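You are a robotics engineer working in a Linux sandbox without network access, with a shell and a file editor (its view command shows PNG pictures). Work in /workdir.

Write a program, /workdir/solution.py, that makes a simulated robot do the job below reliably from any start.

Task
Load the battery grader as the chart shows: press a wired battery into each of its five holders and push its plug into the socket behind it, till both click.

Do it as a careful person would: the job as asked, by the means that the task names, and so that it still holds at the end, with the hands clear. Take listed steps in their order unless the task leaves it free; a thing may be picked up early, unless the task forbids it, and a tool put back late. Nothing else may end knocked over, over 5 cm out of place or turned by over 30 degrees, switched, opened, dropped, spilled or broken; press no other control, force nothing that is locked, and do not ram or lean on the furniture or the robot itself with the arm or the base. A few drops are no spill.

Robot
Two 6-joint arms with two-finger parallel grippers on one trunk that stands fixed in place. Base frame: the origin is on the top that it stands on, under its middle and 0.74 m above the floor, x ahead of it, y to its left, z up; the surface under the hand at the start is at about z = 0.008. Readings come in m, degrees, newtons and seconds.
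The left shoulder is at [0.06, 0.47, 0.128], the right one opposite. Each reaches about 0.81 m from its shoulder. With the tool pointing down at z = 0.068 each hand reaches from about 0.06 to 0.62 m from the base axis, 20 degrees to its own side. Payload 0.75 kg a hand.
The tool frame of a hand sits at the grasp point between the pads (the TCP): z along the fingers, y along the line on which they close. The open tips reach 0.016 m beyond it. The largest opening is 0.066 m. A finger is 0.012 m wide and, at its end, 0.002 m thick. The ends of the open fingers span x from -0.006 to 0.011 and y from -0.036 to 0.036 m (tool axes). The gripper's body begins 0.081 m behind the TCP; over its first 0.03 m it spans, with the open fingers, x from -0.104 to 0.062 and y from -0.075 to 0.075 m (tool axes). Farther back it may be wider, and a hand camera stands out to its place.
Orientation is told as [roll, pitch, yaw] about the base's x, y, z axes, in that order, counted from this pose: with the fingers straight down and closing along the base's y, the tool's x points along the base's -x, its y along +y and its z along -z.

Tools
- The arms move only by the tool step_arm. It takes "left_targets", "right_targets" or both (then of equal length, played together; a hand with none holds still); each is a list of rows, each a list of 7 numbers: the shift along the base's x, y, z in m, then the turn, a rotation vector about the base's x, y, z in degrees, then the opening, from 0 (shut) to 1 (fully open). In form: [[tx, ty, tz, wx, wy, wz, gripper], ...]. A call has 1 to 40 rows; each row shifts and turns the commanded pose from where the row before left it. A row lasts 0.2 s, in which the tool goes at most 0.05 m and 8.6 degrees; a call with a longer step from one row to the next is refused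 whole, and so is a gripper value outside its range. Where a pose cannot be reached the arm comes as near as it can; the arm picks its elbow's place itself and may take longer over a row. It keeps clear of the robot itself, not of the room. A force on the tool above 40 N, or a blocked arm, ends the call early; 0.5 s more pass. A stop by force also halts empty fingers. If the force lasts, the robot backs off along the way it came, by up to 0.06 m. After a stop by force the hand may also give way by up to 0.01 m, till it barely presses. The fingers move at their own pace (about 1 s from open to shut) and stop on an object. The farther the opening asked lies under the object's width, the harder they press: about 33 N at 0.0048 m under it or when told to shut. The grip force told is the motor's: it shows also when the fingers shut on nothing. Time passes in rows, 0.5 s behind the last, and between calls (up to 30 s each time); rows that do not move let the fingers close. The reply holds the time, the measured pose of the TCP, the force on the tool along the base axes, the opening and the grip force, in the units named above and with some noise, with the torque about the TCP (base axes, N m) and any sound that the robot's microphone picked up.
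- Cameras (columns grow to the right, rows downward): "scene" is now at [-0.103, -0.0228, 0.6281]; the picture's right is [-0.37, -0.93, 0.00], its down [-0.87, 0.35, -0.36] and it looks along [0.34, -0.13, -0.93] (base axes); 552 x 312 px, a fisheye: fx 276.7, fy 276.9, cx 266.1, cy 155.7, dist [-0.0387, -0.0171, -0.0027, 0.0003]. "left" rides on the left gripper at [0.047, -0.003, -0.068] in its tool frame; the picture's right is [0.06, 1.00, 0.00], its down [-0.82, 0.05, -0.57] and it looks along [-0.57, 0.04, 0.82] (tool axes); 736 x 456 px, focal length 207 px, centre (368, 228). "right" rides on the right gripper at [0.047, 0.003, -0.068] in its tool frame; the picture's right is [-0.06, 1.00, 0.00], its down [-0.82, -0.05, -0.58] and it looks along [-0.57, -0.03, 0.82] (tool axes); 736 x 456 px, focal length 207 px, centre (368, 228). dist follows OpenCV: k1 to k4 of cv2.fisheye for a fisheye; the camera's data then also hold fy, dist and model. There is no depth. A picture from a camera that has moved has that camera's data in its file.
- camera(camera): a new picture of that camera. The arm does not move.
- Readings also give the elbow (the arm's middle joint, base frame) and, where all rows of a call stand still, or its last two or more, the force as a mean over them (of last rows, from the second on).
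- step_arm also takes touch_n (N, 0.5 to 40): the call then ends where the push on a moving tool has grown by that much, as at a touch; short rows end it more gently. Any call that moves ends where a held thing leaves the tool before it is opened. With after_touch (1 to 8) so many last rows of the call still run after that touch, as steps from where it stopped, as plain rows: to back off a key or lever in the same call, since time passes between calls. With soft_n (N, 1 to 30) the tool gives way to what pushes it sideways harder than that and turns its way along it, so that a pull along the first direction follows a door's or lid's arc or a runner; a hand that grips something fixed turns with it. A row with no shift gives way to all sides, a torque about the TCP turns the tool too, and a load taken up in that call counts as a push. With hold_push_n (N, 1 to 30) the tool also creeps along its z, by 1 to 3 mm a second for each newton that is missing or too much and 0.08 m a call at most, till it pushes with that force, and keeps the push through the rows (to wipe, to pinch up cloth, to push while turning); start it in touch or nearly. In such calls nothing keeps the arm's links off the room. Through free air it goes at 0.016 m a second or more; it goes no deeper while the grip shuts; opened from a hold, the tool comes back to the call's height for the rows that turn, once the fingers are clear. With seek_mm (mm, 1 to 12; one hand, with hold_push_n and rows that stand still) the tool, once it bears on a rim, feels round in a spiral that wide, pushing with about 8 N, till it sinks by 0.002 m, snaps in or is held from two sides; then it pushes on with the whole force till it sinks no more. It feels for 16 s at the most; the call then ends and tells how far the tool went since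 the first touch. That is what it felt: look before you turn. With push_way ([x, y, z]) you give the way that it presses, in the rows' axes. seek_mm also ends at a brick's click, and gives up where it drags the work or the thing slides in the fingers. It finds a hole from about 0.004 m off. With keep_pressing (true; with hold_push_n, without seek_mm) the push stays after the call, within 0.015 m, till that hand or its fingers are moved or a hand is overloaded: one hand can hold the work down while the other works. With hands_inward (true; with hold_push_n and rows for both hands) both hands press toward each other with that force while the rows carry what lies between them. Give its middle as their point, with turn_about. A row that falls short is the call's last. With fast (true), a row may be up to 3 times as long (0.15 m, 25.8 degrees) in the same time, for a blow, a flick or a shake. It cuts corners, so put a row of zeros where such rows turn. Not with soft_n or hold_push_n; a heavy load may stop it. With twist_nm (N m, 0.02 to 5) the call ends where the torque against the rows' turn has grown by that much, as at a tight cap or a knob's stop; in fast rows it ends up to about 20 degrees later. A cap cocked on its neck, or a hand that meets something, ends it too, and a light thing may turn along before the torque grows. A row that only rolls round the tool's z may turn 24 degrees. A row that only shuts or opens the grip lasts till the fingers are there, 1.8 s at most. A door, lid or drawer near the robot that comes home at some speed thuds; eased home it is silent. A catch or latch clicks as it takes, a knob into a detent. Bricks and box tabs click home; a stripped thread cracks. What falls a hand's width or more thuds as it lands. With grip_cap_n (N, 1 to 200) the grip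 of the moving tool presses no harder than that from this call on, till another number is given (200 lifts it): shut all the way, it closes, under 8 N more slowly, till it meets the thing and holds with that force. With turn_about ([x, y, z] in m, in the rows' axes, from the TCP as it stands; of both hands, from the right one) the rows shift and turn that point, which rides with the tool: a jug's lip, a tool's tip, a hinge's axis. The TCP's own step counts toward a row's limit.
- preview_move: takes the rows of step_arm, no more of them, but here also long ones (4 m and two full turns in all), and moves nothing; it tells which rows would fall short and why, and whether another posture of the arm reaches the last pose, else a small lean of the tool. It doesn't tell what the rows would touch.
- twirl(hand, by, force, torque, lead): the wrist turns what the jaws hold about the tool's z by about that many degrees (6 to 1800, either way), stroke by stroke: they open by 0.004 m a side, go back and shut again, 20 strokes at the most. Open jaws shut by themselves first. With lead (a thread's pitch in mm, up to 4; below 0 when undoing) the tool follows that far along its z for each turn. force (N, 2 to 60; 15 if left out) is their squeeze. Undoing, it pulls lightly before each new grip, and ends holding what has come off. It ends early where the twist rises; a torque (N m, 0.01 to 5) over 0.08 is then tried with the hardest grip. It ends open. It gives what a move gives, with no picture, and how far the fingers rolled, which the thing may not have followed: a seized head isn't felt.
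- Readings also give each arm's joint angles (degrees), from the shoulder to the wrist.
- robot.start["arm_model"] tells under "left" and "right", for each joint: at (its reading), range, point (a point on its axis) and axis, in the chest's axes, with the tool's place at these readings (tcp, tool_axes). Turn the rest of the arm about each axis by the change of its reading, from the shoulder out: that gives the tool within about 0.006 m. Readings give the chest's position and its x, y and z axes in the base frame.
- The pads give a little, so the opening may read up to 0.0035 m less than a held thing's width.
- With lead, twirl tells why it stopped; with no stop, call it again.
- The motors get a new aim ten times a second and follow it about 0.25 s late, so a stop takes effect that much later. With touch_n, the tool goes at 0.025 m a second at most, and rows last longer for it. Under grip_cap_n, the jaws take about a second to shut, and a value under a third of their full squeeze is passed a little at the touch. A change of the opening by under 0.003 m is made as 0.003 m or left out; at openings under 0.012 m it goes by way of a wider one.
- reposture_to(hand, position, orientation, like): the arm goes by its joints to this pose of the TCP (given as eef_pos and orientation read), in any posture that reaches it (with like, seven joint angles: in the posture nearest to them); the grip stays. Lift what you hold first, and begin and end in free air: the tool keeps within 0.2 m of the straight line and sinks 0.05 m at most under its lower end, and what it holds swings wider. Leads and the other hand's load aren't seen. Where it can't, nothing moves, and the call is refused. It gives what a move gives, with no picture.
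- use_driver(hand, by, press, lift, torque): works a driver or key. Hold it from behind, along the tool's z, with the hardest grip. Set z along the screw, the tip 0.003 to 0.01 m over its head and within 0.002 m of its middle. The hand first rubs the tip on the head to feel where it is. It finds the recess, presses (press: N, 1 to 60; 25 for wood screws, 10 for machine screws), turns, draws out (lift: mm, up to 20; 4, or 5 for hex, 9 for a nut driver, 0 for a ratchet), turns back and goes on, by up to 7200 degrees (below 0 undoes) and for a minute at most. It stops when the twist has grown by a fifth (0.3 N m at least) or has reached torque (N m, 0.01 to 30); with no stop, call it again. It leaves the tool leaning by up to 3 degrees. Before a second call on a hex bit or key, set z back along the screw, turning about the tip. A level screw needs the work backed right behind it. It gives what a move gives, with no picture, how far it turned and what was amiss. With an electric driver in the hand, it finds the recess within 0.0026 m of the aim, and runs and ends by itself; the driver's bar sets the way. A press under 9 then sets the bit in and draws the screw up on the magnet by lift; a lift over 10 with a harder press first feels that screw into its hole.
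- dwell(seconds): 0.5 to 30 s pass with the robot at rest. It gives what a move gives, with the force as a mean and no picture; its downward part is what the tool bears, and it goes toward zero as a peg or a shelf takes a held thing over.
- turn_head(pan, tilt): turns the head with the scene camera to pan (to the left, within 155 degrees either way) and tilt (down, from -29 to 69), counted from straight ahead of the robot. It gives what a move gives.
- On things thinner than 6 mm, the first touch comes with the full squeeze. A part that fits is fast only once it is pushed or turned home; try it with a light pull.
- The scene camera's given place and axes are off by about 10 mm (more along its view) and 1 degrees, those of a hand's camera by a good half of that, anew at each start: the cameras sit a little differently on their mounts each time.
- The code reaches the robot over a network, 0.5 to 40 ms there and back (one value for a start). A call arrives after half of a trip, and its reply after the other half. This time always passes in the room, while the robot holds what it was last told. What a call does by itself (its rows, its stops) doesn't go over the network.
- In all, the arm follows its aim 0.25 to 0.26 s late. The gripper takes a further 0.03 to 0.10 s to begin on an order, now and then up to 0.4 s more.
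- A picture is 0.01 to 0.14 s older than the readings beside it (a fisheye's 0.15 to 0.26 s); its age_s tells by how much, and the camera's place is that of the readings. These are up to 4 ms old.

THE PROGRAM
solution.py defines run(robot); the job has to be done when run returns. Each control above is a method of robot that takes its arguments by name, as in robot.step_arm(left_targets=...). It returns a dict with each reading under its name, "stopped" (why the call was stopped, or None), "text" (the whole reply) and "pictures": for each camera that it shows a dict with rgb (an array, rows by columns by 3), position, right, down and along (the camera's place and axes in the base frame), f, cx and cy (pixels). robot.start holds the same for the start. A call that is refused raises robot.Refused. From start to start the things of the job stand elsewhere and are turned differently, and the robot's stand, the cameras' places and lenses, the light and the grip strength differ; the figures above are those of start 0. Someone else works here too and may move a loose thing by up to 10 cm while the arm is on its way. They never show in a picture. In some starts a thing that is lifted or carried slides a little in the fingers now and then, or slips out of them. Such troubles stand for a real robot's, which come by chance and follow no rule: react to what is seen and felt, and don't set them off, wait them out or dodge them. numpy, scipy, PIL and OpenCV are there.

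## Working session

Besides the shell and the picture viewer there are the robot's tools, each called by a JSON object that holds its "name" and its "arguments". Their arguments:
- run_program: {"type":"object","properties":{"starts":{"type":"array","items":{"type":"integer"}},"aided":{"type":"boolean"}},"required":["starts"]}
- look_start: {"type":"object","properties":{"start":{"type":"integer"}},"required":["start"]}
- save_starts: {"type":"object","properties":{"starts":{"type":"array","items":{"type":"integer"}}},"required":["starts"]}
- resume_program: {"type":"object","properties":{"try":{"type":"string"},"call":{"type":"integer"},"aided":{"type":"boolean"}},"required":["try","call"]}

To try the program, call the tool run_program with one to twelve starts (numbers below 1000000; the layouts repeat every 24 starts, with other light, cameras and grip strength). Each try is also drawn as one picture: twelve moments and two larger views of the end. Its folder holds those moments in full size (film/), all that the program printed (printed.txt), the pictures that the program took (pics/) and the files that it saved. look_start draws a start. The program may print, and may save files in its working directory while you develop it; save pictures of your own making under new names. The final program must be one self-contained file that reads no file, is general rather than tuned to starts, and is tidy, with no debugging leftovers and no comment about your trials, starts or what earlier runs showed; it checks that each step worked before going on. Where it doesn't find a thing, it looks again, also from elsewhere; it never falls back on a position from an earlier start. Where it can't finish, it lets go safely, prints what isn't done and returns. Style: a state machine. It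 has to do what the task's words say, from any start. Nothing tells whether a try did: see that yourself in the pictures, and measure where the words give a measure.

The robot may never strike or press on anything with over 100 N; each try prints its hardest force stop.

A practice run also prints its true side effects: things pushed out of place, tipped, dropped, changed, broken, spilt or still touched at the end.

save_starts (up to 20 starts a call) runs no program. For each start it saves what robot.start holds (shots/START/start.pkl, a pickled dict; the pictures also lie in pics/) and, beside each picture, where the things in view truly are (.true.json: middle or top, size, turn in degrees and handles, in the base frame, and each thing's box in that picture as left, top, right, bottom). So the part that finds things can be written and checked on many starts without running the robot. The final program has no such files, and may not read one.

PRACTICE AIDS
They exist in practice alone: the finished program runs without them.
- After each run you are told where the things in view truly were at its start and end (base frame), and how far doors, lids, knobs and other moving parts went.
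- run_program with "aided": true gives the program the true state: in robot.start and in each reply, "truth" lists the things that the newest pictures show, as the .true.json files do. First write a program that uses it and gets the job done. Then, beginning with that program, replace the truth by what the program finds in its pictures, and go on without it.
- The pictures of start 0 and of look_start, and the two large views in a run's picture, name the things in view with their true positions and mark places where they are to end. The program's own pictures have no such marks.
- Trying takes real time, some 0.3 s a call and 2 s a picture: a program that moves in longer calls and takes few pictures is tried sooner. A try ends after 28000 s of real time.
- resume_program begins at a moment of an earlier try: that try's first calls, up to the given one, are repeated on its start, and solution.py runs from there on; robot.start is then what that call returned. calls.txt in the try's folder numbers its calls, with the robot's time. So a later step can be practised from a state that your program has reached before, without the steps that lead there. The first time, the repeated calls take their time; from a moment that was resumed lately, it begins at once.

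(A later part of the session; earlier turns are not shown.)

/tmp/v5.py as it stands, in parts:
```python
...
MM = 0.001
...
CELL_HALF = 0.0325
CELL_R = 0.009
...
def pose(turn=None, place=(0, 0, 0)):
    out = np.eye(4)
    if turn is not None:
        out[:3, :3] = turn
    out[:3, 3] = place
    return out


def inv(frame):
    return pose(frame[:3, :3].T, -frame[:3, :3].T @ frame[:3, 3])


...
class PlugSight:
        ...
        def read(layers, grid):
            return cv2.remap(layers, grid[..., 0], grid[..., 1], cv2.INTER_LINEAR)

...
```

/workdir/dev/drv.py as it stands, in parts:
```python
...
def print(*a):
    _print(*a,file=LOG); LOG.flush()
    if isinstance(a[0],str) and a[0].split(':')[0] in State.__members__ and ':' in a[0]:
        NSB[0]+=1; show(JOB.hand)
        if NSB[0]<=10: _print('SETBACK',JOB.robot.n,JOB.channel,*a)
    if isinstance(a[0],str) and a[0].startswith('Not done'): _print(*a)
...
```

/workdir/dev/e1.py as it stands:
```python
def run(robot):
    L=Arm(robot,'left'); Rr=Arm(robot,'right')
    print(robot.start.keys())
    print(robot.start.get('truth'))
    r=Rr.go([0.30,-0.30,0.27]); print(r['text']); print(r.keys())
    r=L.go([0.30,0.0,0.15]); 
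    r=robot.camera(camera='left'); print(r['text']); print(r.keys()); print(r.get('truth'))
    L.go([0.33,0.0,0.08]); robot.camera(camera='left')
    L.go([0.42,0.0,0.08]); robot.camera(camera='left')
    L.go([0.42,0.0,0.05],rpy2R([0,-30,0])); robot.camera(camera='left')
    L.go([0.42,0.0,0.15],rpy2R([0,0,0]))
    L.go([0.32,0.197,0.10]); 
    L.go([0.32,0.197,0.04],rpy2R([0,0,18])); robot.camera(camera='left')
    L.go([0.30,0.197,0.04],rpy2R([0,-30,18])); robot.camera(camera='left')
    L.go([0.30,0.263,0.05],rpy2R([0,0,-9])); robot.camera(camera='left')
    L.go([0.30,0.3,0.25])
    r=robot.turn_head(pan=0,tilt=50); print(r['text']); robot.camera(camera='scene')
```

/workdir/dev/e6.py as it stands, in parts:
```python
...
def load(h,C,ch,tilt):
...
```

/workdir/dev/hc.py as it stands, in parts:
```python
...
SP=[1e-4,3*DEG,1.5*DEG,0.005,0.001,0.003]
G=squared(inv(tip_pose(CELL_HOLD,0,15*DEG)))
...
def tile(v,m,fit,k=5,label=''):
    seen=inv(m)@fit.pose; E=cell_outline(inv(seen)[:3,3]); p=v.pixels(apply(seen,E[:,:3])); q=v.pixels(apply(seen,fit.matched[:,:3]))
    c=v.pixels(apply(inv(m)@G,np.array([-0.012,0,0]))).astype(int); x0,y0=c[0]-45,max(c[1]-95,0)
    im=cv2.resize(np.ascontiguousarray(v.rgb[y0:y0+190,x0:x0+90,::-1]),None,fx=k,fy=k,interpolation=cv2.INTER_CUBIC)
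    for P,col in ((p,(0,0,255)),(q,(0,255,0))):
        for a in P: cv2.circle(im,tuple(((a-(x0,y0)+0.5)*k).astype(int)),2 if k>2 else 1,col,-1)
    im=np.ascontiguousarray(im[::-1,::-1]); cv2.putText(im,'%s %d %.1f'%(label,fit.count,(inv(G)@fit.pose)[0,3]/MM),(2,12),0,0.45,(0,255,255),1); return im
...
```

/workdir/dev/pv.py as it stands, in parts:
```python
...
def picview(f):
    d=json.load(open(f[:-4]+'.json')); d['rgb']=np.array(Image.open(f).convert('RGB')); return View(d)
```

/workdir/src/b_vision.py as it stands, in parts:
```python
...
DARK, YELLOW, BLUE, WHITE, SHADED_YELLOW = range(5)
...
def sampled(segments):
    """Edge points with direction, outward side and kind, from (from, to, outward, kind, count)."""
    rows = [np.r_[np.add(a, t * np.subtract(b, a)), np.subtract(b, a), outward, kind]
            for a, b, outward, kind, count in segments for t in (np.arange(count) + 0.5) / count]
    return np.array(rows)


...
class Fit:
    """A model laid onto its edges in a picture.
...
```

```bash
cd /workdir && cat src/b_vision.py && cat dev/hc.py && cat /tmp/t_hc3.py
```

```text
# ---------------------------------------------------------------------------- pictures

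class View:
    """A picture with its lens, and the colour layers that the edge fits use."""

    def __init__(self, picture):
        self.rgb = np.asarray(picture["rgb"])
        self.focal = np.array([picture["f"], picture.get("fy", picture["f"])])
        self.centre = np.array([picture["cx"], picture["cy"]]) - 0.5
        self.fisheye = picture.get("dist") if picture.get("model") == "fisheye" else None
        axes = np.stack([picture[name] for name in ("right", "down", "along")], axis=1)
        self.told = pose(Rotation.from_matrix(axes).as_matrix(), picture["position"])
        self.camera = None
        self.cover = np.zeros(self.rgb.shape[:2], bool)
        self.smooth = cv2.GaussianBlur(self.rgb.astype(np.float32), (0, 0), 0.7)

    def pixels(self, points):
        """Where points of the camera's frame show in the picture."""
        flat = points[..., :2] / np.maximum(points[..., 2:], 1e-4)
        if self.fisheye is not None:
            radius = np.maximum(np.linalg.norm(flat, axis=-1, keepdims=True), 1e-9)
            angle = np.arctan(radius)
            bend = 1 + sum(k * angle ** (2 * i + 2) for i, k in enumerate(self.fisheye))
            flat = flat * angle * bend / radius
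        return flat * self.focal + self.centre

    def colours(self, pixels):
        """The colours at a grid of pixel positions; black outside of the picture."""
        grid = np.clip(pixels, -9, 9999).astype(np.float32)
        return cv2.remap(self.smooth, grid[..., 0], grid[..., 1], cv2.INTER_LINEAR)

    def contains(self, pixels, margin=3):
        size = np.array(self.rgb.shape[1::-1])
        return np.all((pixels > margin) & (pixels < size - 1 - margin), axis=-1)

    def shows(self, points):
        """Which world points lie in the picture and not behind the fingers."""
        pixels = self.pixels(apply(inv(self.camera), points))
        inside = self.contains(pixels)
        columns, rows = np.moveaxis((pixels * inside[..., None]).astype(int), -1, 0)
        return inside & ~self.cover[rows, columns]

    def plan(self, middle, half, height, step):
        """The level plane at that height as seen from above, and the place of each pixel."""
        xs, ys = (m + np.arange(-h, h + step / 2, step) for m, h in zip(middle, half))
        places = np.stack(np.meshgrid(xs, ys, indexing="ij"), axis=-1)
        points = np.dstack([places, np.full(places.shape[:2], height)])
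        return self.colours(self.pixels(apply(inv(self.camera), points))), places


def grey(rgb):
    return rgb.mean(axis=-1)


def blueness(rgb):
    return (rgb[..., 2] - rgb[..., 0]) / (grey(rgb) + 20)


def yellowness(rgb):
    return ((rgb[..., 0] + rgb[..., 1]) / 2 - rgb[..., 2]) / (grey(rgb) + 20)


def redness(rgb):
    return (rgb[..., 0] - rgb[..., 1]) / (grey(rgb) + 20)


# Kinds of edges: colour weights that rise outward, and a test of the colours inside and outside.
DARK, YELLOW, BLUE, WHITE, SHADED_YELLOW = range(5)
EDGE_WEIGHTS = np.array([[1 / 3, 1 / 3, 1 / 3], [-0.5, -0.5, 1], [1, 0, -1], [-0.2, -0.3, -0.5], [-0.5, -0.5, 1]])
EDGE_TESTS = (
    lambda inside, outside: (grey(inside) < 0.7 * grey(outside)) & (blueness(inside) < 0.35),
    lambda inside, outside: (yellowness(inside) > 0.4) & (grey(outside) > 0.7 * grey(inside)),
    lambda inside, outside: (blueness(inside) > 0.4) & (blueness(outside) < 0.6 * blueness(inside)),
    lambda inside, outside: grey(inside) > grey(outside) + 4,
    lambda inside, outside: ((yellowness(inside) > np.maximum(yellowness(outside), 0.12) + 0.15)
                             & (grey(outside) > 0.6 * grey(inside))),
)


def sampled(segments):
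    """Edge points with direction, outward side and kind, from (from, to, outward, kind, count)."""
    rows = [np.r_[np.add(a, t * np.subtract(b, a)), np.subtract(b, a), outward, kind]
            for a, b, outward, kind, count in segments for t in (np.arange(count) + 0.5) / count]
    return np.array(rows)


def find_edges(view, edges, seen, reach):
    """Look across each edge point for its edge: which were found, where, and the normals."""
    points = apply(seen, edges[:, :3])
    here = view.pixels(points)
    along, outward = (view.pixels(points + 1e-4 * unit(edges[:, i:i + 3]) @ seen[:3, :3].T) - here
                      for i in (3, 6))
    along = unit(along)
    normal = along[:, ::-1] * (1, -1)
    normal *= np.where(np.sum(normal * outward, axis=1) < 0, -1, 1)[:, None]
    kind = edges[:, 9].astype(int)
    offsets = np.arange(-reach - 2.5, reach + 2.6, 0.5)
    line = here[:, None] + normal[:, None] * offsets[:, None]
    strips = [view.colours(line + side * along[:, None]) for side in (-1, 0, 1)]
    colours = sum(strips) / 3
    level = np.einsum("nkc,nc->nk", colours, EDGE_WEIGHTS[kind])
    rise = level[:, 2:] - level[:, :-2]
    before, peak, after = rise[:, 3:-5], rise[:, 4:-4], rise[:, 5:-3]
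    crosswise = np.einsum("nkc,nc->nk", strips[2] - strips[0], EDGE_WEIGHTS[kind])[:, 5:-5] / 2
    good = (peak >= before) & (peak > after) & (peak > 2.5) & (np.abs(crosswise) < 0.6 * peak + 1)
    for index, test in enumerate(EDGE_TESTS):
        rows = kind == index
        good[rows] &= test(colours[rows, 1:-9], colours[rows, 9:-1])
    best = np.argmax(good * peak / (1 + (offsets[5:-5] / reach) ** 2), axis=1)
    pick = np.arange(len(best)), best
    bend = np.minimum(before[pick] - 2 * peak[pick] + after[pick], -1e-6)
    offset = offsets[5:-5][best] + np.clip(0.25 * (before[pick] - after[pick]) / bend, -0.5, 0.5)
    found = good[pick] & (points[:, 2] > 0.015) & view.contains(here, reach / 2 + 3)
    return found, here + normal * offset[:, None], normal


class Fit:
    """A model laid onto its edges in a picture.

    The model's frame is given in a reference frame, in which the camera stands at `camera`.
    `spread` holds the doubt of the guess, as standard deviations of a nudge in the model's axes.
    """

    def __init__(self, view, outline, camera, guess, spread, reaches, pivot=(0, 0, 0)):
        start = inv(camera) @ guess
        prior = np.diag(1 / np.square(spread))
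        step = np.zeros(6)
        for reach in reaches:
            seen = start @ self._motion(step, pivot)
            edges = outline(inv(seen)[:3, 3])
            found, target, normal = find_edges(view, edges, seen, reach)
            points, target, normal = edges[found, :3], target[found], normal[found]
            scale = max(reach / 5, 0.4)
            for _ in range(4):
                seen = start @ self._motion(step, pivot)
                local = apply(seen, points)
                miss = np.sum((view.pixels(local) - target) * normal, axis=1)
                lateral = normal * view.focal / local[:, 2:]
                depth = -np.sum(lateral * local[:, :2], axis=1) / local[:, 2]
                slope = np.c_[lateral, depth] @ seen[:3, :3]
                jacobian = np.c_[np.cross(points - pivot, slope), slope]
                weight = 1 / (1 + (miss / scale) ** 2) / (1.5 * scale) ** 2
                self.information = jacobian.T @ (jacobian * weight[:, None]) + prior
                step -= np.linalg.solve(self.information, jacobian.T @ (weight * miss) + prior @ step)
        self.step = step
        self.pose = guess @ self._motion(step, pivot)
        self.matched = edges[found][np.abs(miss) < 0.8]
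        self.count = len(self.matched)

    @staticmethod
    def _motion(step, pivot):
        turn = rot(step[:3])
        return pose(turn, pivot + step[3:] - turn @ pivot)


def grader_outline(eye):
    """The outlines of the holders' bases, of the sockets' yellow marks and of their holes."""
    half_x, half_y = HOLDER_HALF
    segments = []
    for y in CHANNEL_Y:
        for side in (1, -1):
            edge = y + side * half_y
            z = PLATE_Z if side * (eye[1] - edge) > 0 else HOLDER_Z
            segments.append(((-0.018, edge, z), (0.018, edge, z), (0, side, 0), DARK, 7))
            end = side * half_x
            if side * (eye[0] - end) > 0:
                segments.append(((end, y - 0.011, PLATE_Z), (end, y + 0.011, PLATE_Z), (side, 0, 0), DARK, 6))
            for (wide, high), kind, count in ((MARK_HALF, YELLOW, 5), (HOLE_HALF, DARK, 2)):
                for sense in (np.array([0, 1, 0]), np.array([0, 0, 1])):
                    middle = np.array([PANEL_X, y, SOCKET_Z]) + side * sense * (0, wide, high)
                    run = 0.75 * (1 - sense) * (0, wide, high)
                    segments.append((middle - run, middle + run, side * sense, kind, count))
    return sampled(segments)


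def finger_lines(width):
    """For each finger at that opening, in the tool frame: its inner, end and outer edge."""
    lines = np.array([[(-1.4, -0.2, 16.2), (-13.0, 3.0, -14.3)], [(-1.4, -0.2, 16.2), (8.5, -0.2, 16.0)],
                      [(8.5, 1.4, 16.0), (12.9, 9.9, -4.2)]]) * MM + (0, width / 2, 0)
    return lines, lines * (1, -1, 1)


def finger_outline(width):
    segments = []
    for side, lines in zip((1, -1), finger_lines(width)):
        for (a, b), outward, count in zip(lines, ((0, -side, 0), (0, -side, 0), (1, side, 0)), (12, 6, 10)):
            segments.append((a + 0.12 * (b - a), b - 0.12 * (b - a), outward, DARK, count))
    edges = sampled(segments)
    return lambda eye: edges


def finger_cover(view, mount, width):
    """The part of a hand's picture that its own fingers hide."""
    cover = np.zeros(view.rgb.shape[:2], np.uint8)
    for lines in finger_lines(width):
        inner, _, outer = view.pixels(apply(inv(mount), lines))
        far = [line[0] + 2000 * unit(line[1] - line[0]) for line in (inner, outer)]
        cv2.fillConvexPoly(cover, np.round([far[0], inner[0], outer[0], far[1]]).astype(np.int32), 1)
    return cv2.dilate(cover, np.ones((5, 5), np.uint8)) > 0


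def cell_outline(eye):
    """The outline of a battery as seen from eye."""
    toward = np.arctan2(eye[2], eye[1])
    spread = np.arccos(min(CELL_R / np.hypot(eye[1], eye[2]), 0.99))
    axis = np.array([1.0, 0, 0])
    segments = []
    for side in (1, -1):
        angle = toward + side * spread
        out = np.array([0, np.cos(angle), np.sin(angle)])
        segments.append((CELL_R * out - 0.029 * axis, CELL_R * out + 0.029 * axis, out, BLUE, 20))
        facing = side * eye[0] > CELL_HALF
        for angle in toward + np.pi * facing + np.linspace(-1, 1, 9):
            out = np.array([0, np.cos(angle), np.sin(angle)])
            rim = (CELL_R - 0.0003) * out + side * (CELL_HALF - 0.0003) * axis
            run = 1e-4 * np.cross(axis, out)
            segments.append((rim - run, rim + run, out if facing else side * axis, BLUE, 1))
    return sampled(segments)


def blobs(mask, places):
    """Middle, direction, length and width of each patch of a plan's mask."""
    labels, _ = ndimage.label(mask)
    found = []
    for index, box in enumerate(ndimage.find_objects(labels)):
        points = places[box][labels[box] == index + 1]
        if len(points) > 12:
            values, vectors = np.linalg.eigh(np.cov(points.T))
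            width, length = np.sqrt(12 * np.maximum(values, 0))
            found.append((points.mean(axis=0), np.arctan2(vectors[1, 1], vectors[0, 1]), length, width))
    return found


def find_cells(view, middle, half, step, height=CELL_R):
    """Level poses of the batteries that show around a place, each either way round."""
    rgb, places = view.plan(middle, half, height, step)
    blue = np.clip((blueness(rgb) - 0.3) / 0.3, 0, 1) * (rgb[..., 2] > 0.9 * rgb[..., 1])
    count = int(0.045 / step)
    offsets = (np.indices((2 * count + 1,) * 2).transpose(1, 2, 0) - count) * step
    yaws = np.arange(-90, 90, 6) * DEG
    kernels = []
    for yaw in yaws:
        along, across = np.abs(offsets @ rot((0, 0, yaw))[:2, :2]).transpose(2, 0, 1)
        inside = (along < 0.03) & (across < 0.007)
        around = (along < 0.043) & (across < 0.018) & ((along > 0.036) | (across > 0.012))
        kernels.append(inside / inside.sum() - 0.7 * around / around.sum())
    cells = []
    while len(cells) < 8:
        scores = np.array([cv2.filter2D(blue, -1, kernel) for kernel in kernels])
        turn, *peak = np.unravel_index(np.argmax(scores), scores.shape)
        if scores.max() < 0.5:
            break
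        cells.append(flat_pose((*places[tuple(peak)], height), yaws[turn]))
        along, across = np.abs((places - cells[-1][:2, 3]) @ cells[-1][:2, :2]).transpose(2, 0, 1)
        blue[(along < 0.036) & (across < 0.01)] = 0
    return cells


def find_holder_row(view, middle, half):
    """Middle, yaw and apparent scale of the row of five holders in view.camera's frame, or None.

    A holder shows as a solid dark patch, and the row counts only if there is no other like it.
    """
    rgb, places = view.plan(middle, half, HOLDER_Z, 1.5 * MM)
    level = grey(rgb)
    dark = (level < 0.55 * ndimage.maximum_filter(ndimage.uniform_filter(level, 5), 25)) & (blueness(rgb) < 0.35)
    solid = ndimage.binary_opening(dark & view.shows(np.insert(places, 2, HOLDER_Z, axis=2)), np.ones((7, 7)))
    spots = np.array([spot for spot, _, length, width in blobs(solid, places)
                      if 0.06 < length < 0.105 and 0.02 < width < 0.048])
    rows = []
    for first, last in product(spots, repeat=2):
        span = first - last
        scale = np.linalg.norm(span) / np.ptp(CHANNEL_Y)
        row = np.linspace(last, first, 5)
        if 0.85 < scale < 1.18 and span[1] > 2 * abs(span[0]) and gaps_between(row, spots).max() < 0.008:
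            rows.append((row[2], np.arctan2(-span[0], span[1]), scale))
    return rows[0] if len(rows) == 1 else None


def righted(camera, row):
    """The camera's world pose that puts a row of holders, seen from `camera`, where it belongs."""
    middle, yaw, scale = row
    world = inv(flat_pose((*middle, HOLDER_Z), yaw)) @ camera
    return pose(world[:3, :3], world[:3, 3] / scale + (0, 0, HOLDER_Z))

import sys
args=sys.argv[1:]; sys.argv=sys.argv[:1]
exec(open('/workdir/dev/cal.py').read())
def mount_of(run,side):
    h=Hand(R,side)
    for f in [f'/workdir/runs/{run}/pics/000_{side}.png']+[f for c,f in picmap(run) if side in f][:2]:
        if h.find_mount(picview(f)): return h.mount
SP=[1e-4,3*DEG,1.5*DEG,0.005,0.001,0.003]
G=squared(inv(tip_pose(CELL_HOLD,0,15*DEG)))
def fits_of(v,m,g=G): return [Fit(v,cell_outline,m,g@pose(None,(x,0,0)),SP,(12,6,3,2)) for x in (0,-0.008,0.008)]
def tile(v,m,fit,k=5,label=''):
    seen=inv(m)@fit.pose; E=cell_outline(inv(seen)[:3,3]); p=v.pixels(apply(seen,E[:,:3])); q=v.pixels(apply(seen,fit.matched[:,:3]))
    c=v.pixels(apply(inv(m)@G,np.array([-0.012,0,0]))).astype(int); x0,y0=c[0]-45,max(c[1]-95,0)
    im=cv2.resize(np.ascontiguousarray(v.rgb[y0:y0+190,x0:x0+90,::-1]),None,fx=k,fy=k,interpolation=cv2.INTER_CUBIC)
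    for P,col in ((p,(0,0,255)),(q,(0,255,0))):
        for a in P: cv2.circle(im,tuple(((a-(x0,y0)+0.5)*k).astype(int)),2 if k>2 else 1,col,-1)
    im=np.ascontiguousarray(im[::-1,::-1]); cv2.putText(im,'%s %d %.1f'%(label,fit.count,(inv(G)@fit.pose)[0,3]/MM),(2,12),0,0.45,(0,255,255),1); return im
if args:
    T=[]
    for a in args:
        run,n=a.split(':'); f=next(p for c,p in picmap(run) if c>=int(n)); v=picview(f); m=mount_of(run,f[:-4].split('_')[-1])
        F=fits_of(v,m); print(a,[(x.count,pp(inv(G)@x.pose)) for x in F]); T.append(tile(v,m,max(F,key=lambda x:x.count),4))
    cv2.imwrite('/tmp/m.png',np.hstack(T))
exec(open('/workdir/dev/hc.py').read())
D=pickle.load(open('/tmp/hcf0.pkl','rb'))+pickle.load(open('/tmp/hcf1.pkl','rb'))
T=[]; last=None
for r,c,f,m,row in D:
    b=max(row.values(),key=lambda f:f[0]+3*f[1])
    if b[1]<7 and r!=last:
        last=r; v=picview(f); F=Fit(v,cell_outline,m,b[4],SP,(2,)); T.append(tile(v,m,F,3,r[-6:])[-260:]); cv2.putText(T[-1],r[-6:]+' %d'%c,(2,12),0,0.5,(0,255,255),1)
T=T[:18]
cv2.imwrite('/tmp/m.png',np.vstack([np.hstack(T[i:i+6]) for i in range(0,18,6)]))
```

```bash
cd /workdir && ls -la /tmp/hc*.pkl; cat /tmp/t_hc.py; echo ----; cat /tmp/t_hc2.py; echo ---; cat dev/cal.py | head -50; cat /tmp/e1.py
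```

```text
-rw-r--r-- 1 agent agent   81455 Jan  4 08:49 /tmp/hc0.pkl
-rw-r--r-- 1 agent agent   80367 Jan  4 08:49 /tmp/hc1.pkl
-rw-r--r-- 1 agent agent 4419095 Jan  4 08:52 /tmp/hcf0.pkl
-rw-r--r-- 1 agent agent 4321390 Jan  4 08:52 /tmp/hcf1.pkl
import sys
part=int(sys.argv.pop())
exec(open('/workdir/dev/hc.py').read())
H=pickle.load(open(f'/tmp/hc{part}.pkl','rb'))
out=[]
for r,c,f,m in H:
    v=picview(f); row={}
    for name,reaches in (('a',(12,6,3,2)),('b',(6,3,2))):
        for x in range(-12,13,2):
            F=Fit(v,cell_outline,m,G@pose(None,(x*MM,0,0)),SP,reaches)
            row[name,x]=(F.count,int((F.matched[:,0]<-0.03).sum()),int((F.matched[:,0]>0.03).sum()),(inv(G)@F.pose)[0,3]/MM,F.pose)
    out.append((r,c,f,m,row))
pickle.dump(out,open(f'/tmp/hcf{part}.pkl','wb'))
----
import pickle,numpy as np
from collections import Counter
D=pickle.load(open('/tmp/hcf0.pkl','rb'))+pickle.load(open('/tmp/hcf1.pkl','rb'))
ref=[max(d[4].values(),key=lambda f:f[0]+3*f[1]) for d in D]
print(Counter(f[1] for f in ref), np.percentile([f[3] for f in ref],[0,1,10,50,90,99,100]).round(1))
for name in 'ab':
  for starts in ((0,-8,8),(0,-4,4,-8,8)):
    for w in (0,2,3):
        res=[]
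        for o in (-4,-2,0,2,4):
            res.append(sum(abs(max((d[4][name,x+o] for x in starts),key=lambda f:f[0]+w*f[1])[3]-r[3])>1 for d,r in zip(D,ref) if r[1]>=7))
        print(name,starts,w,res)
print([(d[0],d[1],r[:3],round(r[3],1)) for d,r in zip(D,ref) if r[1]<7])
---
# offline replay of the first calibration pictures
import sys
exec(open('/workdir/dev/off.py').read())
START=pickle.load(open('/workdir/shots/600020/start.pkl','rb'))
class R: start=START
def calib_views(run):
    fs=[f for c,f in picmap(run)]
    sc=[f for f in fs if 'scene' in f][0]
    row=find_holder_row(picview(sc),(0.28,0),(0.3,0.4))
    if row is None: print(run,'no scene row'); return
    stand=inv(flat_pose((*row[0],0),row[1]))
    for side in SIDES:
        h=Hand(R,side); m0=h.mount.copy(); h.stand=stand
        P=[picview(f'/workdir/runs/{run}/pics/000_{side}.png')]
        for f in [f for f in fs if side in f][:4]:
            v=picview(f)
            if v.told[2,3]<0.22: break
            P.append(v)
            ok=any(h.find_mount(p) for p in P)
            v.camera=stand@v.told@inv(m0)@h.mount
            yield side,f,v,ok,h
if __name__=='__main__' and len(sys.argv)>1:
    ims=[]
    for side,f,v,ok,h in calib_views(sys.argv[1]):
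        row=find_holder_row(v,(0,0),(0.12,0.25))
        rgb,places=v.plan((0,0),(0.12,0.25),HOLDER_Z,1.5*MM)
        level=grey(rgb)
        dark=(level>0)&(level<0.55*ndimage.maximum_filter(ndimage.uniform_filter(level,5),25))&(blueness(rgb)<0.35)
        print(side,f[-14:],ok,row)
        for b in blobs(dark,places):
            if b[2]>0.04: print('   ',b[0].round(3),round(b[1]/DEG),round(b[2],3),round(b[3],3))
        ims.append(np.hstack([rgb,np.dstack([dark*255]*3)]))
    cv2.imwrite('/tmp/m.png',cv2.resize(np.vstack(ims).astype(np.uint8)[...,::-1],None,fx=1.5,fy=1.5))
def STOP(job,state): return len(job.seated)==5 or sum(v for k,v in job.failures.items() if isinstance(k,tuple) and k[0]=='holder')>=1
KEEP=KEEP+('cell',)
_shc=Job.see_held_cell
def shc(s):
    _shc(s); h=s.hand; c=h.tool()@s.held; t=near_truth(h,'wired battery',c[:3,3])
    note('cell at',pp(inv(seat_pose(s.channel))@c),'held',pp(s.held),'truth',t and t['centre'],'mount',pp(h.mount))
Job.see_held_cell=shc
def trail(h,target,point,way,force):
    p=apply(h.tool(),point); out='\n      %s:(%.1f %.1f %.1f|%s)'%(force,*((p-apply(target,point))/MM),h.force().round())
    r=h.robot.r.camera(camera=h.side); h.sounds+=sounds_in(r)
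    T=[t for t in r.get('truth',[]) if 'wired battery' in t['name'] and np.linalg.norm(apply(h.stand,t['centre'])-p)<0.045]
    return out+' pitch %.1f '%(between(target,h.tool())[1]/DEG)+str([(t['centre']) for t in T])+str(h.reply['stopped'])[:30]
```

```bash
cd /workdir && sed -n 1,461p src/c_arm.py
```

```text
# ---------------------------------------------------------------------------- arms

STIFFNESS = np.array([85.0, 240.0, 125.0, 65.0, 115.0, 30.0])  # of the joints, in N m per radian
BLOCKED_N, FIRM_N = 16, 22


def sounds_in(reply):
    return re.findall(r"heard: (.*)", reply.get("text", ""))


class Chain:
    """The kinematics of an arm, in the base frame."""

    def __init__(self, model, chest):
        self.used = [i for i, (low, high) in enumerate(model["range"]) if high > low]
        self.axes = unit(np.array(model["axis"])[self.used]) @ chest[:3, :3].T
        self.points = apply(chest, np.array(model["point"])[self.used])
        self.zero = np.array(model["at"])[self.used] * DEG
        self.limits = np.array(model["range"])[self.used] * DEG
        turn = Rotation.from_matrix(np.array(model["tool_axes"]).T).as_matrix()
        self.tool = chest @ pose(turn, model["tcp"])
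        self.shoulder = self.points[1]
        self.wrist = apply(inv(self.tool), self.points[4])
        self.length = np.linalg.norm(np.diff(self.points[[1, 2, 4]], axis=0), axis=1).sum()

    def forward(self, joints, point=None):
        """The tool's pose, and how each joint nudges it (or a point of it)."""
        frame, axes, points = np.eye(4), [], []
        for axis, place, angle in zip(self.axes, self.points, joints - self.zero):
            axes.append(frame[:3, :3] @ axis)
            points.append(apply(frame, place))
            turn = rot(axis * angle)
            frame = frame @ pose(turn, place - turn @ place)
        frame = frame @ self.tool
        point = frame[:3, 3] if point is None else apply(frame, point)
        return frame, np.hstack([axes, np.cross(axes, point - np.array(points))]).T

    def inverse(self, target, joints):
        """The joint angles for a tool pose in the posture of `joints`, or None."""
        for _ in range(30):
            frame, jacobian = self.forward(joints)
            miss = between(frame, target)
            if np.abs(miss).max() < 2e-5:
                return joints
            step = np.linalg.solve(jacobian.T @ jacobian + 1e-6 * np.eye(6), jacobian.T @ miss)
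            joints = joints + step / max(1, np.abs(step).max() / 0.4)
        return None

    def solve(self, target):
        """The joint angles for a tool pose in the arm's usual posture, or None."""
        if self.stretch(target) > 1:
            return None
        joints = self.zero.copy()
        was, goal = (apply(frame, self.wrist) - self.points[0] for frame in (self.tool, target))
        joints[0] += wrap(np.arctan2(goal[1], goal[0]) - np.arctan2(was[1], was[0])) * self.axes[0][2]
        frame, jacobian = self.forward(joints)
        was, goal = frame[:, 1], target[:, 1]
        joints[5] += (np.arctan2(goal[1], goal[0]) - np.arctan2(was[1], was[0])) * np.sign(jacobian[2, 5])
        joints = self.inverse(target, wrap(joints))
        return None if joints is None else wrap(joints)

    def stretch(self, frame):
        """How much of the arm's length the tool pose takes."""
        return np.linalg.norm(apply(frame, self.wrist) - self.shoulder) / self.length

    def allows(self, joints, margin=3 * DEG):
        return bool(np.all((joints > self.limits[:, 0] + margin) & (joints < self.limits[:, 1] - margin)))

    def is_supple(self, joints):
        """Whether the wrist has room to turn the tool some way about every axis."""
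        return joints[4] > 15 * DEG and self.allows(joints, np.array([0, 0, 0, 12, 0, 12]) * DEG / np.sin(joints[4]))


class Slack:
    """How far each joint rests behind its aim: its sag, plus or minus its friction. A Kalman filter."""

    def __init__(self):
        self.state = np.c_[np.zeros(6), (0.28, 0.6, 0.42, 0.2, 0.12, 0.15)] * DEG
        self.doubt = np.tile(np.diag(np.square((1.0 * DEG, 0.1 * DEG))), (6, 1, 1))

    def lead(self, way):
        return self.state[:, 0] + way * self.state[:, 1]

    def rest(self, joints, aims):
        """Where the joints come to rest for each of these aims, for a few likely frictions."""
        friction = self.state[:, 1] + np.array([-0.07, 0, 0.07])[:, None, None] * DEG
        return np.clip(joints, aims - self.state[:, 0] - friction, aims - self.state[:, 0] + friction)

    def learn(self, lag, moved, travel):
        """Take in the lag after a move in free air; `travel` is the largest turn of a joint."""
        self.doubt += np.diag(np.square((0.02 * DEG + 0.05 * travel, 0.01 * DEG + 0.002 * min(travel, 0.4))))
        for joint, (sag, friction) in enumerate(self.state):
            stuck = abs(moved[joint]) < 0.025 * DEG
            slope = np.array([1, np.sign(lag[joint] - sag if stuck else moved[joint])])
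            surprise = lag[joint] + stuck * slope[1] * 0.1 * DEG - slope @ (sag, friction)
            if stuck and surprise * slope[1] < 0:
                continue
            spread = self.doubt[joint] @ slope
            gain = spread / (slope @ spread + (0.12 * DEG) ** 2)
            self.state[joint] += gain * surprise
            self.doubt[joint] -= np.outer(gain, spread)
        self.state[:, 1] = np.clip(self.state[:, 1], 0.08 * DEG, 1.3 * DEG)


class Hand:
    """An arm with its gripper and camera, moved and read in the world frame.

    The readings are off by the joints' zero errors and by the camera's mount. These and the
    robot's place are estimated from every picture of the grader, by a Kalman filter.
    """

    def __init__(self, robot, side):
        self.robot, self.side, self.reply = robot, side, robot.start
        start = robot.start
        chest = pose(Rotation.from_matrix(np.array(start["chest axes"]).T).as_matrix(), start["chest position"])
        self.chain = Chain(start["arm_model"][side], chest)
        self.command, self.opening = self.reading(), FULL_OPENING
        self.mount = inv(self.reading()) @ View(start["pictures"][side]).told
        self.slack = Slack()
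        self.sounds = []
        self.start_filter(np.eye(4))

    def start_filter(self, stand):
        """Begin the estimate anew, from this guess of the robot's world pose."""
        self.stand, self.zeros, self.trim = stand, np.zeros(6), np.eye(4)
        self.doubt = np.diag(np.square(np.r_[np.array([0.5, 0.5, 0.6, 2.5, 2.5, 3.0]) * DEG,
                                             3 * DEG, 0.03, 0.03, 1 * MM, [0.5 * DEG] * 3]))

    # Readings.

    def value(self, name):
        return self.reply[f"{self.side}_{name}"]

    def reading(self):
        turn = Rotation.from_euler("xyz", self.value("orientation"), degrees=True).as_matrix()
        return pose(turn @ np.diag([-1.0, 1.0, -1.0]), self.value("eef_pos"))

    def joints(self):
        """The joint angles, to the finer steps of the tool's reading."""
        coarse = np.array(self.value("joint angles"))[self.chain.used] * DEG
        frame, jacobian = self.chain.forward(coarse)
        weights = np.array([1 / (0.1 * DEG)] * 3 + [1 / (0.15 * MM)] * 3)
        rows = np.vstack([jacobian * weights[:, None], np.eye(6) / (0.1 * DEG)])
        miss = np.r_[between(frame, self.reading()) * weights, np.zeros(6)]
        return coarse + np.linalg.lstsq(rows, miss, rcond=None)[0]

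    def clicked(self):
        return any(word in sound for sound in self.sounds for word in ("snap", "click"))

    def force(self):
        return self.stand[:3, :3] @ self.value("force")

    def tool(self):
        """Where the tool truly is."""
        return self.stand @ self.chain.forward(self.joints() + self.zeros)[0] @ self.trim

    def tip(self):
        return apply(self.tool(), TIP)

    def joints_for(self, target):
        """The joint readings at which the tool truly is at target, or None."""
        joints = self.chain.solve(inv(self.stand) @ target @ inv(self.trim))
        if joints is None or not self.chain.allows(joints - self.zeros):
            return None
        return joints - self.zeros

    def stretch(self, target):
        return self.chain.stretch(inv(self.stand) @ target @ inv(self.trim))

    def leaning(self, target, place=None):
        """A world pose, leant about a place or its fingertips as far toward the shoulder as the reach demands."""
        place = apply(target, TIP) if place is None else np.array(place)
        axis = unit(np.cross((0, 0, 1), apply(self.stand, self.chain.shoulder) - place))
        turns = map(rot, np.outer(np.arange(0, 42, 3) * DEG, axis))
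        leant = [pose(turn, place - turn @ place) @ target for turn in turns]
        return next((tool for tool in leant if self.stretch(tool) < 0.95), leant[-1])

    # Pictures.

    def look(self):
        reply = self.robot.camera(camera=self.side)
        self.sounds += sounds_in(reply)
        return self.placed(View(reply["pictures"][self.side]))

    def placed(self, view):
        """A picture from the present pose, with its camera's place and with what the fingers hide."""
        view.camera = self.tool() @ self.mount
        view.cover = finger_cover(view, self.mount, self.value("width"))
        return view

    def look_from(self, station, place):
        """A picture of a place from a world pose, or from as near to it as the arm gets; None if it can't go."""
        target = self.leaning(station, place)
        target = shifted(target, z=apply(station, TIP)[2] - apply(target, TIP)[2])
        if not (self.reaches(target) and self.move(target)):
            return None
        view = self.look()
        self.find_grader(view)
        return view

    def find_mount(self, view):
        """Find the camera's place on the hand from the open fingers. True if that worked."""
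        outline = finger_outline(self.value("width"))
        spread = [0.5 * DEG] * 3 + [0.008] * 3
        fits = [Fit(view, outline, self.mount, pose(None, shift), spread, (16, 8, 4, 2, 2), TIP)
                for shift in 0.007 * GRID]
        best = max(fits, key=lambda fit: fit.count)
        if best.count >= 46:
            self.mount = inv(best.pose) @ self.mount
        return best.count >= 46

    def find_grader(self, view, guess=None, reaches=(6, 3, 2)):
        """Correct the hand's pose by the grader in a picture. True if it was seen well enough."""
        camera = view.camera if guess is None else guess
        spread = np.r_[[1 * DEG] * 3, [3 * MM] * 3] * (1 if guess is None else 4)
        fit = Fit(view, grader_outline, camera, np.eye(4), spread, reaches, camera[:3, 3])
        if fit.count < 25:
            return False
        view.camera = inv(fit.pose) @ camera
        self._learn(view.camera, np.linalg.inv(fit.information))
        return True

    def _learn(self, camera, noise):
        joints = self.joints()
        noise = noise + np.diag(np.square([0.25 * DEG] * 3 + [0.8 * MM] * 3))
        self.trim = np.eye(4)
        turn = self.stand[:3, :3]
        frame, jacobian = self.chain.forward(joints + self.zeros, self.mount[:3, 3])
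        tool = self.stand @ frame
        expected = tool @ self.mount
        slopes = np.zeros((6, 13))
        slopes[:, :6] = np.vstack([turn @ jacobian[:3], turn @ jacobian[3:]])
        slopes[:, 6] = np.r_[0, 0, 1, np.cross((0, 0, 1), expected[:3, 3] - self.stand[:3, 3])]
        slopes[3:, 7:10] = np.eye(3)
        lever = expected[:3, 3] - apply(tool, TIP)
        slopes[:, 10:] = np.vstack([tool[:3, :3], np.cross(tool[:3, :3].T, lever).T])
        gain = self.doubt @ slopes.T @ np.linalg.inv(slopes @ self.doubt @ slopes.T + noise)
        change = gain @ between(expected, camera)
        self.doubt = self.doubt - gain @ slopes @ self.doubt
        self.zeros = self.zeros + change[:6]
        self.stand = nudged(self.stand, np.r_[0, 0, change[6:10]])
        self.mount = pose(rot(change[10:]), TIP - rot(change[10:]) @ TIP) @ self.mount
        self.trim = inv(self.tool()) @ camera @ inv(self.mount)

    # Moves.

    def grip_value(self):
        return float(np.clip(self.opening / FULL_OPENING, 0, 1))

    def rows(self, frames, pace):
        """Rows that take the commanded pose through frames, `pace` m a row at the most."""
        rows, last = [], self.command
        grip = self.grip_value()
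        for frame in frames:
            step = between(last, frame)
            count = int(np.ceil(max(1, np.linalg.norm(step[3:]) / pace, np.linalg.norm(step[:3]) / (8.4 * DEG))))
            rows += [[*map(float, step[3:] / count), *map(float, step[:3] / count / DEG), grip]] * count
            last = frame
        return rows

    def send(self, frames, pace=0.048):
        """Command the tool through base frames. False if it was stopped or fell short."""
        rows = self.rows(frames, pace)
        for first in range(0, len(rows), 40):
            self.reply = self.robot.step_arm(**{f"{self.side}_targets": rows[first:first + 40]})
            self.sounds += sounds_in(self.reply)
            if self.reply["stopped"] or "out of reach" in self.reply["text"]:
                self.command = self.reading()
                return False
        self.command = frames[-1]
        return True

    def path(self, targets, pace):
        """Joint readings, a row apart, on straight lines through world poses; None if out of reach."""
        path, last = [], self.joints()
        for target in targets:
            joints = self.joints_for(target)
            if joints is None:
                return None
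            frames = [self.chain.forward(last + t * (joints - last))[0] for t in np.linspace(0, 1, 5)]
            turn = max(np.linalg.norm(between(a, b)[:3]) for a, b in zip(frames, frames[1:]))
            start, shift = frames[0][:3, 3], frames[-1][:3, 3] - frames[0][:3, 3]
            count = int(max(np.linalg.norm(shift) / pace, 4 * turn / (7 * DEG))) + 1
            for t in np.arange(1, count + 1) / count:
                curved = last + t * (joints - last)
                straight = self.chain.inverse(pose(self.chain.forward(curved)[0][:3, :3], start + t * shift), curved)
                path.append(curved if straight is None else straight)
            last = joints
        return path

    def can_link(self, targets):
        """Whether the joints lead through these world poses without a flip."""
        last = None
        for target in targets:
            joints = self.joints_for(target) if self.stretch(target) < 0.965 else None
            if joints is None or not self.chain.is_supple(joints):
                return False
            if last is not None and np.abs(joints - last).max() > 150 * DEG:
                return False
            last = joints
        return True

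    def reaches(self, *targets):
        """Whether the arm can go through these world poses from where it is."""
        path = self.path(targets, 0.1) if max(map(self.stretch, targets)) < 0.97 else None
        if path is None:
            return False
        keep = np.unique(np.linspace(len(path) - 1, 0, 36).round().astype(int))
        frames = [self.command] + [self.chain.forward(path[i])[0] for i in keep]
        steps = [between(a, b) for a, b in zip(frames, frames[1:])]
        rows = [[*map(float, step[3:]), *map(float, step[:3] / DEG), self.grip_value()] for step in steps]
        try:
            return "every row is in reach" in self.robot.preview_move(**{f"{self.side}_targets": rows})["text"]
        except self.robot.Refused:
            return False

    def follow(self, path):
        """Take the joints along a path, leading each by its lag, and come to rest."""
        before = last = self.joints()
        frames, way = [], np.zeros(6)
        for joints in path:
            way = np.where(np.abs(joints - last) > 0.02 * DEG, np.sign(joints - last), way)
            aim = joints + self.slack.lead(way)
            frames.append(self.chain.forward(aim)[0])
            last = joints
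        if not self.send(frames + frames[-1:] * (1 if len(path) == 1 else 2)):
            return False
        return self._came_to_rest(aim, before, way if len(path) > 1 else None)

    def _came_to_rest(self, aim, before, way=None):
        """Learn from the lag that a move has left. False if something is in the hand's way."""
        if np.linalg.norm(self.force()) > BLOCKED_N:
            return False
        now = self.joints()
        self.slack.learn(aim - now, now - before if way is None else way, np.abs(now - before).max())
        return True

    def move(self, *targets, pace=0.04):
        """Take the tool through world poses in free air. False if that didn't work."""
        path = self.path(targets, pace)
        return path is not None and self.follow(path)

    def withdraw(self, step, pace=0.04):
        """Shift the tool by a world step, or as nearly so as the arm can."""
        target = shifted(self.tool(), *step)
        if self.is_twisted() or not self.can_link([self.tool(), target]):
            self.send([self.stepped(self.command, step)], pace)
        else:
            self.move(target, pace=pace)

    def is_twisted(self):
        """Whether the wrist has flipped or a joint is at its end."""
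        return self.joints()[4] < 0 or not self.chain.allows(self.joints())

    def untwist(self, target):
        """Go by the joints to a world pose, in the arm's usual posture."""
        joints = self.joints_for(target)
        frame, like = self.chain.forward(joints)[0], np.zeros(7)
        like[self.chain.used] = joints / DEG
        orientation = Rotation.from_matrix(frame[:3, :3] * (-1, 1, -1)).as_euler("xyz", degrees=True)
        self.reply = self.robot.reposture_to(hand=self.side, position=frame[:3, 3].tolist(),
                                             orientation=orientation.tolist(), like=like.tolist())
        self.command = frame

    def off_line(self, target, point, way):
        """How far a point of the tool is short of a world pose, and how it misses the line that leads there."""
        miss = apply(target, point) - apply(self.tool(), point)
        return miss @ way, miss - (miss @ way) * way

    def stepped(self, command, step):
        return shifted(command, *(self.stand[:3, :3].T @ step))

    def approach(self, target, point, way, run_up):
        """Bring a point of the tool to a world pose along a straight line. False if that didn't work.

        The run-up takes up the joints' friction, and the small steps after it turn no joint back.
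        """
        for _ in range(3):
            if not all(self.move(shifted(target, *(-back * way)), pace=0.015) for back in (run_up + 0.008, run_up)):
                return False
            for _ in range(12):
                short, aside = self.off_line(target, point, way)
                size = np.linalg.norm(aside)
                if short < 0.8 * MM:
                    break
                step = min(short, 2 * MM) * way + (size / 2 if size < 1.5 * MM else min(size, 2 * MM)) * unit(aside)
                if not self.send([self.stepped(self.command, step)] * 2):
                    return False
            if short < 2 * MM and size < 1.2 * MM:
                return True
        return short < 2 * MM and size < 2.5 * MM

    def press(self, target, point, way, forces, entered=np.inf, stay=False):
        """Push a point of the tool along `way` to a world pose, with one force after the other. True at a click.

        The arm is far softer in some directions than in others. So it aims only a little ahead,
        and the force comes from leading each joint by the torque that it has to give. The robot
        takes a long lead for a blocked arm, which only makes that push brief.
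        A click is followed by one last, firm push. It does not push firmly while more than `entered` short.
        """
        command, aimed = self.command, self.off_line(target, point, way)[0]
        self.sounds.clear()
        for force in forces:
            clicked = self.clicked()
            force = FIRM_N * way if clicked else force
            short, aside = self.off_line(target, point, way)
            if short > entered and force @ way >= FIRM_N and not clicked:
                break
            step = aimed - np.clip(short - 1.5 * MM, 0, max(aimed, 0))
            command, aimed = self.stepped(command, step * way + 0.4 * aside * (force @ way < 2)), aimed - step
            joints = self.joints()
            aim = self.chain.inverse(command, joints)
            torques = self.chain.forward(joints, point)[1][3:].T @ self.stand[:3, :3].T @ force
            if aim is None:
                break
            sent = self.send([self.chain.forward(aim + torques / STIFFNESS)[0]] * 2)
            TRAIL.append(trail(self, target, point, way, force))
            if clicked or not sent and "blocked" not in str(self.reply["stopped"]):
                break
        if not stay:
            self.relax()
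        return self.clicked()

    def relax(self):
        """Stop pushing, and stay."""
        self.send([self.chain.forward(self.joints() + self.slack.lead(0))[0]] * 2, 0.015)

    def creep(self, target):
        """Bring the fingertips closer to those of a world pose by a pure shift, which jitters least."""
        before = self.joints()
        aim = self.chain.inverse(self.command, before)
        slopes = self.stand[:3, :3] @ self.chain.forward(before, TIP)[1].reshape(2, 3, 6)
        per_shift = np.linalg.inv(self.chain.forward(before)[1])[:, 3:]
        turn = between(self.tool(), target)[:3]
        miss = apply(target, TIP) - self.tip()
        shift = self.stand[:3, :3].T @ miss
        for size in (4 * MM, 1.5 * MM, 0.5 * MM, 0.15 * MM):
            shifts = shift + size * GRID
            moved = self.slack.rest(before, aim + shifts @ per_shift.T) - before
            cost = (np.sum((moved @ slopes[1].T - miss) ** 2, axis=-1)
                    + np.sum((0.03 * (moved @ slopes[0].T - turn)) ** 2, axis=-1)).mean(axis=0)
            shift = shifts[np.argmin(cost)]
        return self.send([shifted(self.command, *shift)] * 2) and self._came_to_rest(aim + per_shift @ shift, before)

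    def settle(self, target, tolerance, tries):
        """Move to a world pose and correct until the fingertips are there. False if they aren't near."""
        miss = np.inf
        for enough in [tolerance] * (tries - 1) + [2 * tolerance] * 3:
            if not (self.creep(target) if miss < 3 * MM else self.move(target, pace=0.015)):
                return False
            miss = np.linalg.norm(self.tip() - apply(target, TIP))
            if miss < enough:
                break
        return miss < 3 * tolerance

    def grip(self, opening):
        self.opening = opening
        self.send([self.command])
```

```bash
cd /workdir && cat > /tmp/t_hc4.py <<'EOF'
import sys
part=int(sys.argv.pop())
exec(open('/workdir/dev/hc.py').read())
def mk(arc):
    def outline(eye):
        toward = np.arctan2(eye[2], eye[1])
        spread = np.arccos(min(CELL_R / np.hypot(eye[1], eye[2]), 0.99))
        axis = np.array([1.0, 0, 0])
        segments = []
        for side in (1, -1):
            angle = toward + side * spread
            out = np.array([0, np.cos(angle), np.sin(angle)])
            segments.append((CELL_R * out - 0.029 * axis, CELL_R * out + 0.029 * axis, out, BLUE, 20))
            facing = side * eye[0] > CELL_HALF
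            for angle in toward + np.pi * facing + (arc if facing else np.linspace(-1,1,9)):
                out = np.array([0, np.cos(angle), np.sin(angle)])
                rim = (CELL_R - 0.0003) * out + side * (CELL_HALF - 0.0003) * axis
                run = 1e-4 * np.cross(axis, out)
                segments.append((rim - run, rim + run, out if facing else side * axis, BLUE, 1))
        return sampled(segments)
    return outline
ARCS={'lat':np.outer((1,-1),np.linspace(0.75,1.35,5)).ravel(),'wide':np.linspace(-1.35,1.35,13)}
if part>=0:
  H=pickle.load(open(f'/tmp/hc{part}.pkl','rb'))
  out=[]
  for r,c,f,m in H:
    v=picview(f); row={}
    for name,arc in ARCS.items():
        for x in range(-8,9,4):
            F=Fit(v,mk(arc),m,G@pose(None,(x*MM,0,0)),SP,(12,6,3,2))
            row[name,x]=(F.count,int((F.matched[:,0]<-0.03).sum()),int((F.matched[:,0]>0.03).sum()),(inv(G)@F.pose)[0,3]/MM,F.pose)
    out.append((r,c,f,m,row))
  pickle.dump(out,open(f'/tmp/hcg{part}.pkl','wb'))
EOF
time (python3 /tmp/t_hc4.py 0 & python3 /tmp/t_hc4.py 1; wait)
cat > /tmp/t_hc5.py <<'EOF'
import pickle,numpy as np
from collections import Counter
D=pickle.load(open('/tmp/hcf0.pkl','rb'))+pickle.load(open('/tmp/hcf1.pkl','rb'))
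E=pickle.load(open('/tmp/hcg0.pkl','rb'))+pickle.load(open('/tmp/hcg1.pkl','rb'))
ref=[max(d[4].values(),key=lambda f:f[0]+3*f[1]) for d in D]
good=np.array([r[1]>=8 for r in ref])
for name in ('lat','wide'):
  for w in (0,3):
    b=[max((e[4][name,x] for x in range(-8,9,4)),key=lambda f:f[0]+w*f[1]) for e in E]
    d=np.array([x[3]-r[3] for x,r in zip(b,ref)])
    print(name,w,sorted(Counter(x[1] for x in b).items()))
    print('   good',np.percentile(d[good],[0,0.5,2,10,50,90,98,99.5,100]).round(2),(np.abs(d[good])>1).sum(),'bad',np.percentile(d[~good],[0,10,25,50,75,90,100]).round(2),(~good).sum())
EOF
python3 /tmp/t_hc5.py
```

```text
lat 0 [(0, 5), (2, 5), (3, 8), (4, 8), (5, 4), (6, 9), (7, 19), (8, 52), (9, 311), (10, 1266)]
   good [-6.34 -0.08  0.08  0.11  0.15  0.21  0.26  0.31  2.75] 5 bad [-4.47 -2.29 -1.69 -0.75  0.09  0.18  6.75] 102
lat 3 [(2, 2), (3, 4), (4, 4), (5, 4), (6, 7), (7, 16), (8, 55), (9, 290), (10, 1305)]
   good [-0.3  -0.07  0.08  0.11  0.15  0.21  0.26  0.29  0.41] 0 bad [-3.95 -2.39 -1.86 -1.04  0.08  0.18  1.11] 102
wide 0 [(0, 5), (2, 2), (3, 7), (4, 23), (5, 32), (6, 10), (7, 9), (8, 10), (9, 14), (10, 44), (11, 379), (12, 900), (13, 252)]
   good [-6.34 -0.03 -0.01  0.01  0.03  0.05  0.08  0.18  4.54] 8 bad [-4.47 -0.19 -0.04  0.02  0.06  2.53  4.42] 102
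wide 3 [(3, 1), (4, 10), (5, 25), (6, 15), (7, 15), (8, 16), (9, 18), (10, 43), (11, 360), (12, 907), (13, 277)]
   good [-0.42 -0.03 -0.01  0.01  0.03  0.05  0.08  0.11  0.53] 0 bad [-3.22 -1.7  -0.04  0.01  0.05  0.13  1.94] 102
real	1m15.209s
user	2m26.048s
sys	0m0.708s
```

```bash
cd /workdir && cat > /tmp/t_hc6.py <<'EOF'
import sys
sys.argv.append('-1')
exec(open('/tmp/t_hc4.py').read())
D=pickle.load(open('/tmp/hcf0.pkl','rb'))+pickle.load(open('/tmp/hcf1.pkl','rb'))
E=pickle.load(open('/tmp/hcg0.pkl','rb'))+pickle.load(open('/tmp/hcg1.pkl','rb'))
old=np.array([max((d[4]['a',x] for x in (0,-8,8)),key=lambda f:f[0])[3] for d in D])
ref=[max(d[4].values(),key=lambda f:f[0]+3*f[1]) for d in D]
lat=[max((e[4]['lat',x] for x in range(-8,9,4)),key=lambda f:f[0]+3*f[1]) for e in E]
pairs=[(i,i+1) for i in range(len(D)-1) if D[i][0]==D[i+1][0] and 0<D[i+1][1]-D[i][1]<=3]
for n,x in (('old',old),('ref',np.array([r[3] for r in ref])),('lat',np.array([r[3] for r in lat]))):
    d=np.array([x[j]-x[i] for i,j in pairs]); print(n,len(d),[(np.abs(d)>t).sum() for t in (0.3,0.5,1,2,4)])
print([(D[i][0],D[i][1],round(lat[i][3],1),round(lat[j][3],1),lat[i][1],lat[j][1]) for i,j in pairs if abs(lat[i][3]-lat[j][3])>0.7])
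cell_outline=mk(ARCS['lat'])
T=[]; last=None
for (r,c,f,m,row),b in zip(E,lat):
    if b[1]<7 :
        last=r; v=picview(f); F=Fit(v,cell_outline,m,b[4],SP,(2,)); T.append(tile(v,m,F,3,r[-6:])[-260:]); cv2.putText(T[-1],r[-6:]+' %d'%c,(2,12),0,0.5,(0,255,255),1)
T=T[:18]
cv2.imwrite('/tmp/m.png',np.vstack([np.hstack(T[i:i+6]) for i in range(0,18,6)]))
EOF
python3 /tmp/t_hc6.py
```

```text
old 868 [np.int64(28), np.int64(25), np.int64(24), np.int64(24), np.int64(17)]
ref 868 [np.int64(12), np.int64(10), np.int64(8), np.int64(8), np.int64(1)]
lat 868 [np.int64(13), np.int64(4), np.int64(3), np.int64(1), np.int64(0)]
[('114_start600029', 248, np.float64(-0.2), np.float64(-1.5), 4, 8), ('076_start77', 240, np.float64(-0.3), np.float64(-2.9), 3, 8), ('093_start360031', 207, np.float64(-0.4), np.float64(-1.9), 4, 8)]
```

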